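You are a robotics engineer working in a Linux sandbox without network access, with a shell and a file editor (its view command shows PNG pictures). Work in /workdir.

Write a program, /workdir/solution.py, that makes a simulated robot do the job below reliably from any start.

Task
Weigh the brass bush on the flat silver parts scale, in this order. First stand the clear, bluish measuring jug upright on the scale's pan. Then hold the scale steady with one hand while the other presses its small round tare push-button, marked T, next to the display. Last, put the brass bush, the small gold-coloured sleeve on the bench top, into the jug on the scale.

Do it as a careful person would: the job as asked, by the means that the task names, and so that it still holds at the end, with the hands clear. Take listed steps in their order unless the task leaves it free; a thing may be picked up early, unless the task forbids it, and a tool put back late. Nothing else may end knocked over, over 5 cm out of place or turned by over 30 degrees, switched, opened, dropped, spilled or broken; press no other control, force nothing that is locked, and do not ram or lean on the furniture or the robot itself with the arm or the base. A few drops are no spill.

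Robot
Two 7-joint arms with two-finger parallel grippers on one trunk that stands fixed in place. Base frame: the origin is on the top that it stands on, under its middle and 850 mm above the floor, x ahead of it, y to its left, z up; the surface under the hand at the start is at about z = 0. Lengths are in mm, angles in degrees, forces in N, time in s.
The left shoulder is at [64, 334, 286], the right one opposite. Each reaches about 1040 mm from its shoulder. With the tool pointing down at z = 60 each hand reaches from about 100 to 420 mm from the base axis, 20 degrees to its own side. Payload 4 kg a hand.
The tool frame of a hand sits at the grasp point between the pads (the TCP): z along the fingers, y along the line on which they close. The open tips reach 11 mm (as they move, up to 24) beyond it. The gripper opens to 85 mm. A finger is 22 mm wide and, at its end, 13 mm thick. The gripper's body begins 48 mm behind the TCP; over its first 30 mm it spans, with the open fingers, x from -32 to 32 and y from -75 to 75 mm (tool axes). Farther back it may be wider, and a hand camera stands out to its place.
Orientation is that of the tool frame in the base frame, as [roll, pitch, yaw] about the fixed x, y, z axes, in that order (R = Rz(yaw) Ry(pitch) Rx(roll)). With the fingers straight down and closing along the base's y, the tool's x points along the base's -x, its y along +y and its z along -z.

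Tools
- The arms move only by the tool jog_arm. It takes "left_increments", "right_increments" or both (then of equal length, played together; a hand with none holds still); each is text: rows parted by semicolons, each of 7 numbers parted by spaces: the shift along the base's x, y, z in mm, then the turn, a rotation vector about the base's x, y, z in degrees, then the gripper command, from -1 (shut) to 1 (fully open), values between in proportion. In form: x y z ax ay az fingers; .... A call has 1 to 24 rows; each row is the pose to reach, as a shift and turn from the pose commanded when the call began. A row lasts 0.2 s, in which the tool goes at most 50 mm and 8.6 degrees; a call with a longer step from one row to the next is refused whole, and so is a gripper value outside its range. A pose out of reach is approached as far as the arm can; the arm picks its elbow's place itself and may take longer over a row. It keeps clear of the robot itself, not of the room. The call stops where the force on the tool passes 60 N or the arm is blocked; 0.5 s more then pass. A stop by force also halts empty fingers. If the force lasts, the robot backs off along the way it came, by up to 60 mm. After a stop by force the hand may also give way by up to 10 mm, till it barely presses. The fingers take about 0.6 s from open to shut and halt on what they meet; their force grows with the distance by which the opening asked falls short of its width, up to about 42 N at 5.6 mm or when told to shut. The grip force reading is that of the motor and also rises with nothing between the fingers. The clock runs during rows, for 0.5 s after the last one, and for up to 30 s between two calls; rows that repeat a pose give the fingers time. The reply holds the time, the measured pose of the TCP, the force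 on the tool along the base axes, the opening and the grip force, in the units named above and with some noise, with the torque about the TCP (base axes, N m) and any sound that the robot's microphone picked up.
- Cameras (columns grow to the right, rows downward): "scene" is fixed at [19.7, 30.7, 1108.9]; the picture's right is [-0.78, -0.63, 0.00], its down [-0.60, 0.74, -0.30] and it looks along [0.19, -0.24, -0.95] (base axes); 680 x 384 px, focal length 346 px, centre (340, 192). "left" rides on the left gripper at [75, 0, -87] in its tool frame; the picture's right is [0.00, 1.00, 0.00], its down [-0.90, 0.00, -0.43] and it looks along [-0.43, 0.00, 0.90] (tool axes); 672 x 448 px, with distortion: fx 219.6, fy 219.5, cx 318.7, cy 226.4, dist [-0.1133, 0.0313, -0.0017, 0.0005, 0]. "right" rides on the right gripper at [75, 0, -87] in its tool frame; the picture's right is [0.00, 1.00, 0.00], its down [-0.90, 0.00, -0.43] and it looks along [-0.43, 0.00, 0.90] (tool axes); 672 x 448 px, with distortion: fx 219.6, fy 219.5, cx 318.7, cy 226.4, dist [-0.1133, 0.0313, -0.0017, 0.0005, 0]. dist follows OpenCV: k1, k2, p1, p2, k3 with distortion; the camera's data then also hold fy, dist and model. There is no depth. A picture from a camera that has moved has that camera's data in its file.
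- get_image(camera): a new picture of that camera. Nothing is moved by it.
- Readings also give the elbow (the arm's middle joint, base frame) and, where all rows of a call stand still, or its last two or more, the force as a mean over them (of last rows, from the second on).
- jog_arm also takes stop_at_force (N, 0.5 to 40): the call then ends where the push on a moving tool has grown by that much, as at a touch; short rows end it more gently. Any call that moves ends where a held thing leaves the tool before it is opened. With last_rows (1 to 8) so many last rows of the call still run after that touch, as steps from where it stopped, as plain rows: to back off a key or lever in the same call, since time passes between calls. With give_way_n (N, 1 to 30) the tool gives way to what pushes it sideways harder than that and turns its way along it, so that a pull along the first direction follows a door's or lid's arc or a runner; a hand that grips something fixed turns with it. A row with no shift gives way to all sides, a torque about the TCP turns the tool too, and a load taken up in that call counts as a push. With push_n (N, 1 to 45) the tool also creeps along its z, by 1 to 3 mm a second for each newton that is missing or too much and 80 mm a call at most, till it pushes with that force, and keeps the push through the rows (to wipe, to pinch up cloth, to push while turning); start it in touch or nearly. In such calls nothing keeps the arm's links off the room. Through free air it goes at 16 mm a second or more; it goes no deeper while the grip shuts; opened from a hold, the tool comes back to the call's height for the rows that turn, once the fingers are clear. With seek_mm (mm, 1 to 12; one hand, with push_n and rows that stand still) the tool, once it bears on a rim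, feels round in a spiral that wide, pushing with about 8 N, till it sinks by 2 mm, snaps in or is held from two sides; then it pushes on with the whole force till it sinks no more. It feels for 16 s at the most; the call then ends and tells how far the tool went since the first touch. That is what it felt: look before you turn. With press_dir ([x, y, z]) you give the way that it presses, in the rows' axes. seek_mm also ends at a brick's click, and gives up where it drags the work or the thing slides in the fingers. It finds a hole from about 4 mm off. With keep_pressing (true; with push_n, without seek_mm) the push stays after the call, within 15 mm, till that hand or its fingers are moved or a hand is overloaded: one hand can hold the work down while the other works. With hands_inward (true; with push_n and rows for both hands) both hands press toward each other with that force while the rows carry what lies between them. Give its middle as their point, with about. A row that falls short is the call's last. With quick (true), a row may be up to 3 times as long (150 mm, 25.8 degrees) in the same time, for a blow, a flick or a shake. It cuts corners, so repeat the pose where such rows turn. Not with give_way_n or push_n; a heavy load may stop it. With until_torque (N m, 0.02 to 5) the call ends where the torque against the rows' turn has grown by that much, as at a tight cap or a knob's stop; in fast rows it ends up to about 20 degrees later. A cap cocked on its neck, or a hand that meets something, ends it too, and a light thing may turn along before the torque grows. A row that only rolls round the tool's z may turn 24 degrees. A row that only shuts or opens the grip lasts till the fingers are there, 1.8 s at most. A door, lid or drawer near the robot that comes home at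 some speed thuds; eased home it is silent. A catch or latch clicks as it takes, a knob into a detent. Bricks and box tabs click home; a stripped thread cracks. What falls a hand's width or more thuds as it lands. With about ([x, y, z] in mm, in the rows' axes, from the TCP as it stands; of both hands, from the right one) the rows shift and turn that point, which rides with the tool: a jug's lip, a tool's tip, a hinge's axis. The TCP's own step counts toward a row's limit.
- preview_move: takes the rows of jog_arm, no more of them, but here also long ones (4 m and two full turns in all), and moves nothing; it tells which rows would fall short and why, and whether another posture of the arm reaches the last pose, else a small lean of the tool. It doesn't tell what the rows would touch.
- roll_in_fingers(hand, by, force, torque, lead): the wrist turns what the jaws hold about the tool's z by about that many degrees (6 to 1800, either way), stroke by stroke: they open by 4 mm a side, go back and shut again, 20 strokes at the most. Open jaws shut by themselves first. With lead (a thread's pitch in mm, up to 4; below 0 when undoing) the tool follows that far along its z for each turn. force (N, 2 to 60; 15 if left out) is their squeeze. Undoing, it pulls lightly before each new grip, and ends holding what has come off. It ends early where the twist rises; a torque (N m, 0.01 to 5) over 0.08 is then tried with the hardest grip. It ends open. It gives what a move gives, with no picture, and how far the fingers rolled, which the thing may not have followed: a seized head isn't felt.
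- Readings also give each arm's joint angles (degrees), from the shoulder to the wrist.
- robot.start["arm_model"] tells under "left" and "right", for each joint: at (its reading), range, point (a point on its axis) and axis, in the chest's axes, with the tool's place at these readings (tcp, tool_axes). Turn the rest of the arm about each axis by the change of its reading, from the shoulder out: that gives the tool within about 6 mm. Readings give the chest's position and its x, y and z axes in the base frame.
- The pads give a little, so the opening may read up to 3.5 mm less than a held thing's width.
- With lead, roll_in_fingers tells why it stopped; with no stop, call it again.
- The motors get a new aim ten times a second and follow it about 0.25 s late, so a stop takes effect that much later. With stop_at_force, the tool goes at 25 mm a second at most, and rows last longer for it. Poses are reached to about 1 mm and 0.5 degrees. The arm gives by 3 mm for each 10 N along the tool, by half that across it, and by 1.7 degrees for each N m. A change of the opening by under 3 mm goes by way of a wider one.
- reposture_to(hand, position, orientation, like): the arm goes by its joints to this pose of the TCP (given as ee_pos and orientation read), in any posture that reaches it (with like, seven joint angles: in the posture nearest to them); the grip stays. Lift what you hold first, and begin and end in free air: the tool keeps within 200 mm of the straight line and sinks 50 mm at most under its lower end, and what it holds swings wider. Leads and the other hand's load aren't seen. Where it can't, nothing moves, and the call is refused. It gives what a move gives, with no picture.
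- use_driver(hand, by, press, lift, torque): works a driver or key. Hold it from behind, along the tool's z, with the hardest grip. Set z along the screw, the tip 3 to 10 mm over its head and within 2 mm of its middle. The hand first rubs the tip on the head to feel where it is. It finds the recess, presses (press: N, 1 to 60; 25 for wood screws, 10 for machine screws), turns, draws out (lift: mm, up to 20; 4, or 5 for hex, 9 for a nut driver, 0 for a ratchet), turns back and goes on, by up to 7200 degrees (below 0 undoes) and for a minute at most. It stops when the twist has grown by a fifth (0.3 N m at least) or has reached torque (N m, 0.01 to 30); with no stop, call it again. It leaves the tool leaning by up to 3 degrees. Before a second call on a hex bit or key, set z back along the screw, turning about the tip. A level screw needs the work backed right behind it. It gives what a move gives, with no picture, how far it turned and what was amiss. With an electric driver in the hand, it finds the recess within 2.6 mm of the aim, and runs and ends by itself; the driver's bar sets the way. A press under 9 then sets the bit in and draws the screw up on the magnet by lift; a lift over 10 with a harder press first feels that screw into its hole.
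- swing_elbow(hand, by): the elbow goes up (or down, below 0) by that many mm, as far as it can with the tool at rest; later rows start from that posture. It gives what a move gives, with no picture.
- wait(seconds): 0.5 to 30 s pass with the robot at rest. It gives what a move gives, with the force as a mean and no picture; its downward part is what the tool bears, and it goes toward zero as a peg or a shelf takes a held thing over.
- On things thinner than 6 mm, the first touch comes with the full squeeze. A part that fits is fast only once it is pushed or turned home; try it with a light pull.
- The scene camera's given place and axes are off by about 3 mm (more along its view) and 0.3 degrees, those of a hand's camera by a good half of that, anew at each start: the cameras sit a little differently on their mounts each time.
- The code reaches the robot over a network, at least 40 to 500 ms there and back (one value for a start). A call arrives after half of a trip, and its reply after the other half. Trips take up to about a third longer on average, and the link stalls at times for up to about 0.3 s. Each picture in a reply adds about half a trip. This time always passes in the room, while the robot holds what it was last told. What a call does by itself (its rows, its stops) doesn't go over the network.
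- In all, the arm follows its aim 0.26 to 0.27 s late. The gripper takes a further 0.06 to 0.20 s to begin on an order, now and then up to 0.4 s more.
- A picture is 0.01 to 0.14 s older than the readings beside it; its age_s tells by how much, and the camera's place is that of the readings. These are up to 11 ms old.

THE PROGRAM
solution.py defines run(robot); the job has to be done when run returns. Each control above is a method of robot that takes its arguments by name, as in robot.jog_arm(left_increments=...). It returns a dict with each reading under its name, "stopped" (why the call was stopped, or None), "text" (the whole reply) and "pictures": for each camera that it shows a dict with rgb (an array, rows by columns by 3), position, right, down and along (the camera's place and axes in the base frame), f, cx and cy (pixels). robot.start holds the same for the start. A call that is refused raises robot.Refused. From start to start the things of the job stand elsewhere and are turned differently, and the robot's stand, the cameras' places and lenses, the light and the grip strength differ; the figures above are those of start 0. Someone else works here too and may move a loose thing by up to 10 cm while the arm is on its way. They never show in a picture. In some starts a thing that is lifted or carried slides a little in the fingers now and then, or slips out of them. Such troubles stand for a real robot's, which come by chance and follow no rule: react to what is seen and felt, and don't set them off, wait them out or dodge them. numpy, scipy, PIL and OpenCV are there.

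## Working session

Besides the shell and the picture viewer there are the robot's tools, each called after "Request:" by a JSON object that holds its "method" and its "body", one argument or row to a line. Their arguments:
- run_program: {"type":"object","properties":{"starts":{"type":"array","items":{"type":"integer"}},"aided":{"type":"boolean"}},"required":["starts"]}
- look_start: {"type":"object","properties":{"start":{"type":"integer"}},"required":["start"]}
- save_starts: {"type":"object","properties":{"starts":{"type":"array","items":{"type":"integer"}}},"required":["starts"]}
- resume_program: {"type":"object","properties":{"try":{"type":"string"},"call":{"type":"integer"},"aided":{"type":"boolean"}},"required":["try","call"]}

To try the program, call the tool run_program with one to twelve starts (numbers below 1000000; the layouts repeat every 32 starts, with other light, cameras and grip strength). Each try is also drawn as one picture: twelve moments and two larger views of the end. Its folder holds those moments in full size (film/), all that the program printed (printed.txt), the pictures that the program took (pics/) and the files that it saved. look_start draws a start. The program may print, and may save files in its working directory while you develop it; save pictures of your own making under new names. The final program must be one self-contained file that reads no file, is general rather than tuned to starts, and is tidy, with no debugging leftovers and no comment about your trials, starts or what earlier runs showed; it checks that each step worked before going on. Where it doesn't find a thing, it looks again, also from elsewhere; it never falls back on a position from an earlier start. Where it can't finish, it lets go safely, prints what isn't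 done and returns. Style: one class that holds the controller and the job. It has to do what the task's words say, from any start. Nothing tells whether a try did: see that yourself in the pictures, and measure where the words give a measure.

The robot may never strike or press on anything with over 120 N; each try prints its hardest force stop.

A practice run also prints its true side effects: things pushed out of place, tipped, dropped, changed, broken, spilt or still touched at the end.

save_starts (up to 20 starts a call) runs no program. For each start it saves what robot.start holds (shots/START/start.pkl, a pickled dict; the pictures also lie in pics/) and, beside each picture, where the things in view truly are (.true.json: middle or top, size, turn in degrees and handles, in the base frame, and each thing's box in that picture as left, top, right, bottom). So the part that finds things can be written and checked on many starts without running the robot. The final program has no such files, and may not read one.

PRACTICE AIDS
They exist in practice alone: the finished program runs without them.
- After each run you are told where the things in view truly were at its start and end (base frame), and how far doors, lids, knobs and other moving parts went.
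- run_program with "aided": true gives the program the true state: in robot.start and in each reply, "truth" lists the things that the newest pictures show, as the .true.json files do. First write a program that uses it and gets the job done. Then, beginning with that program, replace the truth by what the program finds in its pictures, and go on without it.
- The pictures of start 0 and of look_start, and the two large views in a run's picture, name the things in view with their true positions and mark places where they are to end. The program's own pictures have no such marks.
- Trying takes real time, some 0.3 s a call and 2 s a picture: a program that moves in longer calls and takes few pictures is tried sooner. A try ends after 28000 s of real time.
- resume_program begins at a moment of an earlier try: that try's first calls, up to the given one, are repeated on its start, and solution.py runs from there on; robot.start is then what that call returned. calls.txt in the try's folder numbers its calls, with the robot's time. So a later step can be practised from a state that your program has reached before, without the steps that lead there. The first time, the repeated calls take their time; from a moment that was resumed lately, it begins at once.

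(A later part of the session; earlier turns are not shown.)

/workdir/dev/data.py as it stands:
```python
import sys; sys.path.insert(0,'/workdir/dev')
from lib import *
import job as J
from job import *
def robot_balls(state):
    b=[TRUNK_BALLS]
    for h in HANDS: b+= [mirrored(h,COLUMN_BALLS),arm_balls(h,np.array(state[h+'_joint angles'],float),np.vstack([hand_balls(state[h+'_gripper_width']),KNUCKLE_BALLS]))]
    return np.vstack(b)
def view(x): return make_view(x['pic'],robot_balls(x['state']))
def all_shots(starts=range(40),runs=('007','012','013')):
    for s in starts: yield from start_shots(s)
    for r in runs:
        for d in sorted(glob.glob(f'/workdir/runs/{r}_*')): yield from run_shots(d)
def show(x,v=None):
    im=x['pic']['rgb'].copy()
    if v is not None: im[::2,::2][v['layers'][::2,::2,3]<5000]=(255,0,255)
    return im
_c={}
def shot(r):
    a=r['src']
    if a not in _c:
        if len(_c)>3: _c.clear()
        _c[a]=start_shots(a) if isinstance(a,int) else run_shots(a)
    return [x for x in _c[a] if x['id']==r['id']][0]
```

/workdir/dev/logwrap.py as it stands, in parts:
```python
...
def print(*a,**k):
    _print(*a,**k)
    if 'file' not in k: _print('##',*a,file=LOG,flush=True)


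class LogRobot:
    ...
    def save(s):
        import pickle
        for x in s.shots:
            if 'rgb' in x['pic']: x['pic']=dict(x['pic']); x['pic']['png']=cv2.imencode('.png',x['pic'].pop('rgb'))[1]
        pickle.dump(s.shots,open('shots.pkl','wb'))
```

Request:
{"method": "run_program", "body": {
  "starts": [8209,8210,8211,8214,8217,8218,8219,8221,8224,8226,8232,8248]
}}

```text
start 8209: the program ran to its end; ended at 266 s after 133 calls; force stops 0; side effects: none; picture: runs/091_start8209/film.png
truly, at the start (base frame, mm): measuring jug middle [224.0, 258.0, 73.0], turned -154.0 degrees; parts scale pan top [218.0, -128.0, 18.0], turned 133.0 degrees; parts scale middle [231.0, -116.0, 9.0], turned 133.0 degrees; parts scale tare button middle [257.0, -17.0, 19.0], slid to -0.0 (shut 0.0, open 2.0); brass bush middle [0.0, -230.0, 16.0], turned -101.0 degrees; jug top [237.0, 264.0, 4.0], turned -154.0 degrees
truly, at the end (base frame, mm): measuring jug middle [206.0, -130.0, 91.0], turned -143.0 degrees; parts scale pan top [218.0, -128.0, 18.0], turned 133.0 degrees; parts scale middle [231.0, -116.0, 9.0], turned 133.0 degrees; parts scale tare button middle [257.0, -17.0, 19.0], slid to -0.0 (shut 0.0, open 2.0); brass bush middle [223.0, -124.0, 38.0], turned -61.0 degrees; jug top [218.0, -122.0, 22.0], turned -143.0 degrees
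truly, parts that move: parts scale tare button slides from 0 (shut) to 2 (open) mm: -0 at the start, -0 to 1.6 on the way, -0 at the end; right bench drawer slides from 0 (shut) to 380 (open) mm: 0 at the start, 0 to 0 on the way, 0 at the end; left bench drawer slides from 0 (shut) to 380 (open) mm: 0 at the start, 0 to 0 on the way, 0 at the end
Setback: the jug has slid down in the fingers.
Setback: the jug has slid down in the fingers.
Done.

start 8210: the program ran to its end; ended at 213 s after 86 calls; force stops 0; side effects: none; picture: runs/091_start8210/film.png
truly, at the start (base frame, mm): measuring jug middle [286.0, 261.0, 73.0], turned 45.0 degrees; parts scale pan top [184.0, -79.0, 18.0], turned 84.0 degrees; parts scale middle [202.0, -81.0, 9.0], turned 84.0 degrees; parts scale tare button middle [294.0, -36.0, 19.0], slid to -0.0 (shut 0.0, open 2.0); brass bush middle [234.0, -374.0, 16.0], turned 134.0 degrees; jug top [276.0, 251.0, 4.0], turned 45.0 degrees
truly, at the end (base frame, mm): measuring jug middle [172.0, -60.0, 91.0], turned 115.0 degrees; parts scale pan top [184.0, -79.0, 18.0], turned 84.0 degrees; parts scale middle [202.0, -81.0, 9.0], turned 84.0 degrees; parts scale tare button middle [294.0, -36.0, 19.0], slid to -0.0 (shut 0.0, open 2.0); brass bush middle [183.0, -77.0, 38.0], turned 48.0 degrees; jug top [178.0, -74.0, 22.0], turned 115.0 degrees
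truly, parts that move: parts scale tare button slides from 0 (shut) to 2 (open) mm: -0 at the start, -0 to 1.6 on the way, -0 at the end; left bench drawer slides from 0 (shut) to 380 (open) mm: 0 at the start, 0 to 0 on the way, 0 at the end
Done.

start 8211: the program ran to its end; ended at 184 s after 86 calls; force stops 0; side effects: none; picture: runs/091_start8211/film.png
truly, at the start (base frame, mm): measuring jug middle [275.0, 39.0, 73.0], turned -11.0 degrees; parts scale pan top [283.0, -181.0, 18.0], turned 83.0 degrees; parts scale middle [301.0, -183.0, 9.0], turned 83.0 degrees; parts scale tare button middle [393.0, -138.0, 19.0], slid to -0.0 (shut 0.0, open 2.0); brass bush middle [218.0, -412.0, 16.0], turned -136.0 degrees; jug top [261.0, 42.0, 4.0], turned -11.0 degrees
truly, at the end (base frame, mm): measuring jug middle [272.0, -178.0, 91.0], turned 142.0 degrees; parts scale pan top [283.0, -181.0, 18.0], turned 83.0 degrees; parts scale middle [301.0, -183.0, 9.0], turned 83.0 degrees; parts scale tare button middle [393.0, -138.0, 19.0], slid to -0.0 (shut 0.0, open 2.0); brass bush middle [287.0, -187.0, 38.0], turned -139.0 degrees; jug top [284.0, -187.0, 22.0], turned 142.0 degrees
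truly, parts that move: parts scale tare button slides from 0 (shut) to 2 (open) mm: -0 at the start, -0 to 1.6 on the way, -0 at the end; left bench drawer slides from 0 (shut) to 380 (open) mm: 0 at the start, 0 to 0 on the way, 0 at the end
Done.

start 8214: the program ran to its end; ended at 223 s after 94 calls; force stops 0; side effects: none; picture: runs/091_start8214/film.png
truly, at the start (base frame, mm): measuring jug middle [193.0, -25.0, 73.0], turned -132.0 degrees; parts scale pan top [269.0, -501.0, 18.0], turned 81.0 degrees; parts scale middle [287.0, -504.0, 9.0], turned 81.0 degrees; parts scale tare button middle [381.0, -463.0, 19.0], slid to -0.0 (shut 0.0, open 2.0); brass bush middle [249.0, -715.0, 16.0], turned -91.0 degrees; jug top [203.0, -14.0, 4.0], turned -132.0 degrees
truly, at the end (base frame, mm): measuring jug middle [258.0, -509.0, 91.0], turned -156.0 degrees; parts scale pan top [269.0, -501.0, 18.0], turned 81.0 degrees; parts scale middle [287.0, -504.0, 9.0], turned 81.0 degrees; parts scale tare button middle [381.0, -463.0, 19.0], slid to -0.0 (shut 0.0, open 2.0); brass bush middle [272.0, -496.0, 38.0], turned -68.0 degrees; jug top [271.0, -503.0, 22.0], turned -156.0 degrees
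truly, parts that move: parts scale tare button slides from 0 (shut) to 2 (open) mm: -0 at the start, -0 to 2 on the way, -0 at the end; right bench drawer slides from 0 (shut) to 380 (open) mm: 0 at the start, 0 to 0 on the way, 0 at the end; left bench drawer slides from 0 (shut) to 380 (open) mm: 0 at the start, 0 to 0 on the way, 0 at the end
Done.

start 8217: the program ran to its end; ended at 254 s after 119 calls; force stops 0; side effects: none; picture: runs/091_start8217/film.png
truly, at the start (base frame, mm): measuring jug middle [224.0, -38.0, 73.0], turned 42.0 degrees; parts scale pan top [161.0, -570.0, 18.0], turned 89.0 degrees; parts scale middle [179.0, -570.0, 9.0], turned 89.0 degrees; parts scale tare button middle [266.0, -516.0, 19.0], slid to -0.0 (shut 0.0, open 2.0); brass bush middle [259.0, -428.0, 16.0], turned -57.0 degrees; jug top [213.0, -48.0, 4.0], turned 42.0 degrees
truly, at the end (base frame, mm): measuring jug middle [153.0, -582.0, 91.0], turned -120.0 degrees; parts scale pan top [161.0, -570.0, 18.0], turned 89.0 degrees; parts scale middle [179.0, -570.0, 9.0], turned 89.0 degrees; parts scale tare button middle [266.0, -516.0, 19.0], slid to -0.0 (shut 0.0, open 2.0); brass bush middle [163.0, -566.0, 38.0], turned -55.0 degrees; jug top [160.0, -570.0, 22.0], turned -120.0 degrees
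truly, parts that move: parts scale tare button slides from 0 (shut) to 2 (open) mm: -0 at the start, -0 to 1.5 on the way, -0 at the end; right bench drawer slides from 0 (shut) to 380 (open) mm: 0 at the start, 0 to 0 on the way, 0 at the end
Setback: the jug has slid down in the fingers.
Done.

start 8218: the program ran to its end; ended at 232 s after 96 calls; force stops 0; side effects: none; picture: runs/091_start8218/film.png
truly, at the start (base frame, mm): measuring jug middle [276.0, 293.0, 73.0], turned -108.0 degrees; parts scale pan top [246.0, -110.0, 18.0], turned 127.0 degrees; parts scale middle [260.0, -99.0, 9.0], turned 127.0 degrees; parts scale tare button middle [295.0, -3.0, 19.0], slid to -0.0 (shut 0.0, open 2.0); brass bush middle [264.0, -387.0, 16.0], turned -73.0 degrees; jug top [281.0, 307.0, 4.0], turned -108.0 degrees
truly, at the end (base frame, mm): measuring jug middle [240.0, -120.0, 91.0], turned -142.0 degrees; parts scale pan top [246.0, -110.0, 18.0], turned 127.0 degrees; parts scale middle [260.0, -99.0, 9.0], turned 127.0 degrees; parts scale tare button middle [295.0, -3.0, 19.0], slid to -0.0 (shut 0.0, open 2.0); brass bush middle [252.0, -105.0, 38.0], turned -47.0 degrees; jug top [251.0, -110.0, 22.0], turned -142.0 degrees
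truly, parts that move: parts scale tare button slides from 0 (shut) to 2 (open) mm: -0 at the start, -0 to 1.6 on the way, -0 at the end; right bench drawer slides from 0 (shut) to 380 (open) mm: 0 at the start, 0 to 0 on the way, 0 at the end
Setback: the jug is not where it was seen before.
Done.

start 8219: the program ran to its end; ended at 174 s after 88 calls; force stops 0; side effects: none; picture: runs/091_start8219/film.png
truly, at the start (base frame, mm): measuring jug middle [292.0, 178.0, 73.0], turned 74.0 degrees; parts scale pan top [266.0, -170.0, 18.0], turned 106.0 degrees; parts scale middle [283.0, -165.0, 9.0], turned 106.0 degrees; parts scale tare button middle [350.0, -88.0, 19.0], slid to -0.0 (shut 0.0, open 2.0); brass bush middle [200.0, -483.0, 16.0], turned -177.0 degrees; jug top [288.0, 164.0, 4.0], turned 74.0 degrees
truly, at the end (base frame, mm): measuring jug middle [254.0, -167.0, 91.0], turned 162.0 degrees; parts scale pan top [266.0, -170.0, 18.0], turned 106.0 degrees; parts scale middle [283.0, -165.0, 9.0], turned 106.0 degrees; parts scale tare button middle [350.0, -88.0, 19.0], slid to -0.0 (shut 0.0, open 2.0); brass bush middle [274.0, -164.0, 38.0], turned -178.0 degrees; jug top [268.0, -171.0, 22.0], turned 162.0 degrees
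truly, parts that move: parts scale tare button slides from 0 (shut) to 2 (open) mm: -0 at the start, -0 to 1.5 on the way, -0 at the end; left bench drawer slides from 0 (shut) to 380 (open) mm: 0 at the start, 0 to 0 on the way, 0 at the end
Done.

start 8221: the program ran to its end; ended at 175 s after 85 calls; force stops 0; side effects: none; picture: runs/091_start8221/film.png
truly, at the start (base frame, mm): measuring jug middle [299.0, 103.0, 73.0], turned 109.0 degrees; parts scale pan top [272.0, -151.0, 18.0], turned 99.0 degrees; parts scale middle [290.0, -148.0, 9.0], turned 99.0 degrees; parts scale tare button middle [366.0, -80.0, 19.0], slid to -0.0 (shut 0.0, open 2.0); brass bush middle [89.0, -143.0, 16.0], turned 35.0 degrees; jug top [304.0, 89.0, 4.0], turned 109.0 degrees
truly, at the end (base frame, mm): measuring jug middle [259.0, -148.0, 91.0], turned 160.0 degrees; parts scale pan top [272.0, -151.0, 18.0], turned 99.0 degrees; parts scale middle [290.0, -148.0, 9.0], turned 99.0 degrees; parts scale tare button middle [366.0, -80.0, 19.0], slid to -0.0 (shut 0.0, open 2.0); brass bush middle [276.0, -151.0, 38.0], turned 135.0 degrees; jug top [273.0, -153.0, 22.0], turned 160.0 degrees
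truly, parts that move: parts scale tare button slides from 0 (shut) to 2 (open) mm: -0 at the start, -0 to 1.5 on the way, -0 at the end; left bench drawer slides from 0 (shut) to 380 (open) mm: 0 at the start, 0 to 0 on the way, 0 at the end
Done.

start 8224: the program ran to its end; ended at 209 s after 98 calls; force stops 0; side effects: none; picture: runs/091_start8224/film.png
truly, at the start (base frame, mm): measuring jug middle [323.0, -461.0, 73.0], turned -11.0 degrees; parts scale pan top [213.0, -67.0, 18.0], turned -101.0 degrees; parts scale middle [195.0, -63.0, 9.0], turned -101.0 degrees; parts scale tare button middle [100.0, -100.0, 19.0], slid to -0.0 (shut 0.0, open 2.0); brass bush middle [131.0, 180.0, 16.0], turned 55.0 degrees; jug top [309.0, -458.0, 4.0], turned -11.0 degrees; spray degreaser trigger middle [657.0, -36.0, 225.0], turned to -0.0 degrees (shut 0.0, open 20.0)
truly, at the end (base frame, mm): measuring jug middle [224.0, -76.0, 91.0], turned -40.0 degrees; parts scale pan top [213.0, -67.0, 18.0], turned -101.0 degrees; parts scale middle [195.0, -63.0, 9.0], turned -101.0 degrees; parts scale tare button middle [100.0, -100.0, 19.0], slid to -0.0 (shut 0.0, open 2.0); brass bush middle [211.0, -65.0, 38.0], turned 103.0 degrees; jug top [213.0, -66.0, 22.0], turned -40.0 degrees; orange blank middle [330.0, 410.0, 69.0], turned 30.0 degrees; orange blank middle [330.0, 670.0, 69.0], turned 70.0 degrees; green plug gauge middle [520.0, 390.0, 64.0], turned -90.0 degrees; washer middle [510.0, -468.0, 1.0], turned -90.0 degrees; orange blank middle [522.0, 682.0, 73.0], turned -10.0 degrees; washer middle [510.0, -400.0, 1.0], turned -90.0 degrees; washer middle [521.0, -434.0, 1.0], turned -90.0 degrees; red plug gauge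 middle [540.0, 290.0, 64.0], turned -90.0 degrees; steel parts dish middle [460.0, -270.0, 21.0], turned -90.0 degrees
truly, parts that move: parts scale tare button slides from 0 (shut) to 2 (open) mm: -0 at the start, -0 to 1.6 on the way, -0 at the end; spray degreaser trigger turns from 0 (shut) to 20 (open) degrees: -0 at the start, -0 to -0 on the way, -0 at the end; right bench drawer slides from 0 (shut) to 380 (open) mm: 0 at the start, 0 to 0 on the way, 0 at the end
Done.

start 8226: the program ran to its end; ended at 181 s after 94 calls; force stops 0; side effects: none; picture: runs/091_start8226/film.png
truly, at the start (base frame, mm): measuring jug middle [203.0, -180.0, 73.0], turned 150.0 degrees; parts scale pan top [263.0, -551.0, 18.0], turned 133.0 degrees; parts scale middle [276.0, -539.0, 9.0], turned 133.0 degrees; parts scale tare button middle [301.0, -440.0, 19.0], slid to -0.0 (shut 0.0, open 2.0); brass bush middle [45.0, -637.0, 16.0], turned -132.0 degrees; jug top [216.0, -187.0, 4.0], turned 150.0 degrees
truly, at the end (base frame, mm): measuring jug middle [252.0, -548.0, 91.0], turned 171.0 degrees; parts scale pan top [263.0, -551.0, 18.0], turned 133.0 degrees; parts scale middle [276.0, -539.0, 9.0], turned 133.0 degrees; parts scale tare button middle [301.0, -440.0, 19.0], slid to -0.0 (shut 0.0, open 2.0); brass bush middle [268.0, -550.0, 38.0], turned 12.0 degrees; jug top [266.0, -551.0, 22.0], turned 171.0 degrees
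truly, parts that move: parts scale tare button slides from 0 (shut) to 2 (open) mm: -0 at the start, -0 to 1.5 on the way, -0 at the end; right bench drawer slides from 0 (shut) to 380 (open) mm: 0 at the start, 0 to 0 on the way, 0 at the end; left bench drawer slides from 0 (shut) to 380 (open) mm: 0 at the start, 0 to 0 on the way, 0 at the end; spray degreaser trigger turns from 0 (shut) to 20 (open) degrees: -0 at the start, -0 to -0 on the way, -0 at the end
Done.

start 8232: the program ran to its end; ended at 195 s after 98 calls; force stops 0; side effects: none; picture: runs/091_start8232/film.png
truly, at the start (base frame, mm): measuring jug middle [195.0, -590.0, 73.0], turned 35.0 degrees; parts scale pan top [137.0, -155.0, 18.0], turned -92.0 degrees; parts scale middle [119.0, -154.0, 9.0], turned -92.0 degrees; parts scale tare button middle [31.0, -206.0, 19.0], slid to -0.0 (shut 0.0, open 2.0); brass bush middle [291.0, -29.0, 16.0], turned 78.0 degrees; jug top [183.0, -598.0, 4.0], turned 35.0 degrees; red plug gauge middle [490.0, 140.0, 64.0], turned -90.0 degrees; twenty millimetre gauge block middle [490.0, -41.0, 5.0], turned -87.0 degrees; thirty millimetre gauge block middle [490.0, 7.0, 5.0], turned -91.0 degrees; spray degreaser middle [620.0, -220.0, 135.0], turned -70.0 degrees; ten millimetre gauge block middle [490.0, -89.0, 5.0], turned -83.0 degrees; fifty millimetre gauge block middle [490.0, 55.0, 5.0], turned -95.0 degrees; inspection card middle [380.0, 0.0, 1.0], turned -90.0 degrees; steel setting ring middle [600.0, -20.0, 11.0], turned -90.0 degrees; rubber stamp middle [480.0, -200.0, 39.0], turned -90.0 degrees; grey blank middle [620.0, 220.0, 69.0], turned -90.0 degrees
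truly, at the end (base frame, mm): measuring jug middle [137.0, -142.0, 91.0], turned 89.0 degrees; parts scale pan top [137.0, -155.0, 18.0], turned -92.0 degrees; parts scale middle [119.0, -154.0, 9.0], turned -92.0 degrees; parts scale tare button middle [31.0, -206.0, 19.0], slid to -0.0 (shut 0.0, open 2.0); brass bush middle [135.0, -159.0, 38.0], turned 79.0 degrees; jug top [137.0, -156.0, 22.0], turned 89.0 degrees; orange blank middle [280.0, 520.0, 69.0], turned 70.0 degrees; orange blank middle [472.0, 532.0, 73.0], turned -10.0 degrees; orange blank middle [280.0, 260.0, 69.0], turned 30.0 degrees; steel parts dish middle [410.0, -420.0, 21.0], turned -90.0 degrees; spray degreaser trigger middle [607.0, -186.0, 225.0], turned to -0.0 degrees (shut 0.0, open 20.0); orange blank middle [600.0, 535.0, 73.0], turned -90.0 degrees; orange blank middle [605.0, 405.0, 73.0], turned -50.0 degrees; washer middle [460.0, -550.0, 1.0], turned -90.0 degrees; washer middle [471.0, -584.0, 1.0], turned -90.0 degrees; grey parts tray middle [540.0, 470.0, 18.0], turned -89.0 degrees
truly, parts that move: parts scale tare button slides from 0 (shut) to 2 (open) mm: -0 at the start, -0 to 1.6 on the way, -0 at the end; spray degreaser trigger turns from 0 (shut) to 20 (open) degrees: -0 at the start, -0 to -0 on the way, -0 at the end
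Done.

start 8248: the program ran to its end; ended at 207 s after 102 calls; force stops 0; side effects: none; picture: runs/091_start8248/film.png
truly, at the start (base frame, mm): measuring jug middle [274.0, -362.0, 73.0], turned -166.0 degrees; parts scale pan top [210.0, 109.0, 18.0], turned -114.0 degrees; parts scale middle [194.0, 116.0, 9.0], turned -114.0 degrees; parts scale tare button middle [93.0, 101.0, 19.0], slid to -0.0 (shut 0.0, open 2.0); brass bush middle [331.0, 375.0, 16.0], turned 129.0 degrees; jug top [288.0, -358.0, 4.0], turned -166.0 degrees; spray degreaser trigger middle [657.0, 64.0, 225.0], turned to -0.0 degrees (shut 0.0, open 20.0); inspection card middle [430.0, 250.0, 1.0], turned -90.0 degrees; rubber stamp middle [530.0, 50.0, 39.0], turned -90.0 degrees; ten millimetre gauge block middle [540.0, 161.0, 5.0], turned -83.0 degrees
truly, at the end (base frame, mm): measuring jug middle [221.0, 102.0, 91.0], turned -48.0 degrees; parts scale pan top [210.0, 109.0, 18.0], turned -114.0 degrees; parts scale middle [194.0, 116.0, 9.0], turned -114.0 degrees; parts scale tare button middle [93.0, 101.0, 19.0], slid to -0.0 (shut 0.0, open 2.0); brass bush middle [205.0, 112.0, 38.0], turned 124.0 degrees; jug top [211.0, 113.0, 22.0], turned -48.0 degrees; orange blank middle [330.0, 510.0, 69.0], turned 30.0 degrees; lid middle [670.0, -520.0, 210.0], turned -90.0 degrees; green plug gauge middle [520.0, 490.0, 64.0], turned -90.0 degrees; microfibre cloth middle [342.0, -592.0, 3.0]; red plug gauge middle [540.0, 390.0, 64.0], turned -90.0 degrees; sponge middle [535.0, -530.0, 16.0]; washer middle [510.0, -368.0, 1.0], turned -90.0 degrees
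truly, parts that move: parts scale tare button slides from 0 (shut) to 2 (open) mm: -0 at the start, -0 to 1.6 on the way, -0 at the end; spray degreaser trigger turns from 0 (shut) to 20 (open) degrees: -0 at the start, -0 to -0 on the way, -0 at the end; left bench drawer slides from 0 (shut) to 380 (open) mm: 0 at the start, 0 to 0 on the way, 0 at the end
Done.
```

```bash
cd /workdir/dev; export OMP_NUM_THREADS=1
python3 disp2.py 073 7168:195,-63,-101 7173:249,135,-90 7174:244,345,-83 7175:198,-68,-95 7176:119,-154,-92 7177:204,-86,-107 7178:249,135,-90 7179:235,137,-44 7180:393,192,-164 7181:235,86,-92 7183:197,12,-78 7184:197,-59,-44 && cp a.png d073.png
python3 disp2.py 074 7188:252,-83,-105 7189:196,-11,-45 7191:236,-9,-79 7192:194,116,-114 7196:414,275,-179 7198:205,-145,-76 7199:217,-121,78 7169:237,-607,103 7170:276,-539,133 7171:189,-118,93 7172:203,-95,125 7182:189,-155,102 && cp a.png d074.png
python3 disp2.py 091 8209:231,-116,133 8210:202,-81,84 8211:301,-183,83 8214:287,-504,81 8217:179,-570,89 8218:260,-99,127 8219:283,-165,106 8221:290,-148,99 8224:195,-63,-101 8226:276,-539,133 8232:119,-154,-92 8248:194,116,-114 && cp a.png d091.png
python3 -c "
from PIL import Image
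ims=[Image.open(f'd{r}.png') for r in ('073','074','091')]
o=Image.new('RGB',(max(i.width for i in ims),sum(i.height for i in ims)));y=0
for i in ims: o.paste(i,(0,y)); y+=i.height
o.save('b.png'); print(o.size)"
cd ..; cat runs/073_*/printed.txt runs/074_*/printed.txt runs/091_*/printed.txt | sort | uniq -c; grep -l "slid down" runs/073_*/printed.txt runs/074_*/printed.txt runs/091_*/printed.txt | wc -l
```

```text
(1440, 960)
     36 Done.
      1 Setback: a move was refused: it found no way there; nothing moved.
      1 Setback: the bush is not where it was seen before.
      1 Setback: the bush slipped out of the left hand.
      8 Setback: the jug has slid down in the fingers.
      5 Setback: the jug is not where it was seen before.
6
```

View /workdir/dev/b.png

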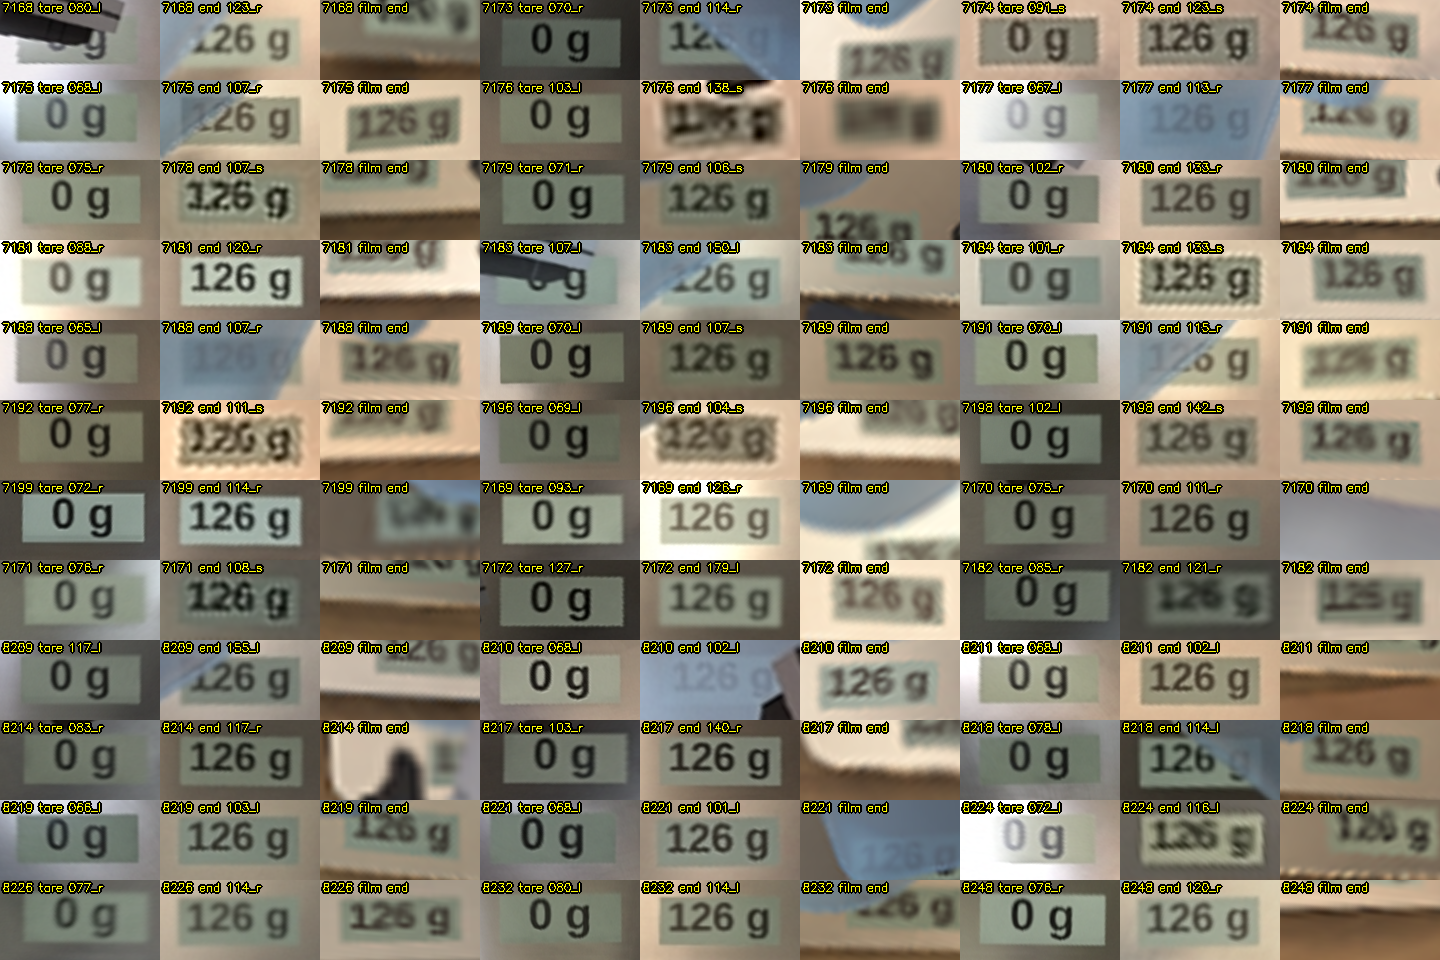

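```bash
cd /workdir; for d in runs/073_start7168 runs/074_start7182 runs/091_start8248; do cmp solution.py $d/solution.py && echo "same as $d"; done; grep -c "^class " solution.py; grep -n "open(\|truth\|pickle\|Watch" solution.py; python3 -c "import solution; print('imports')"
```

```text
same as runs/073_start7168
same as runs/074_start7182
same as runs/091_start8248
1
imports
```

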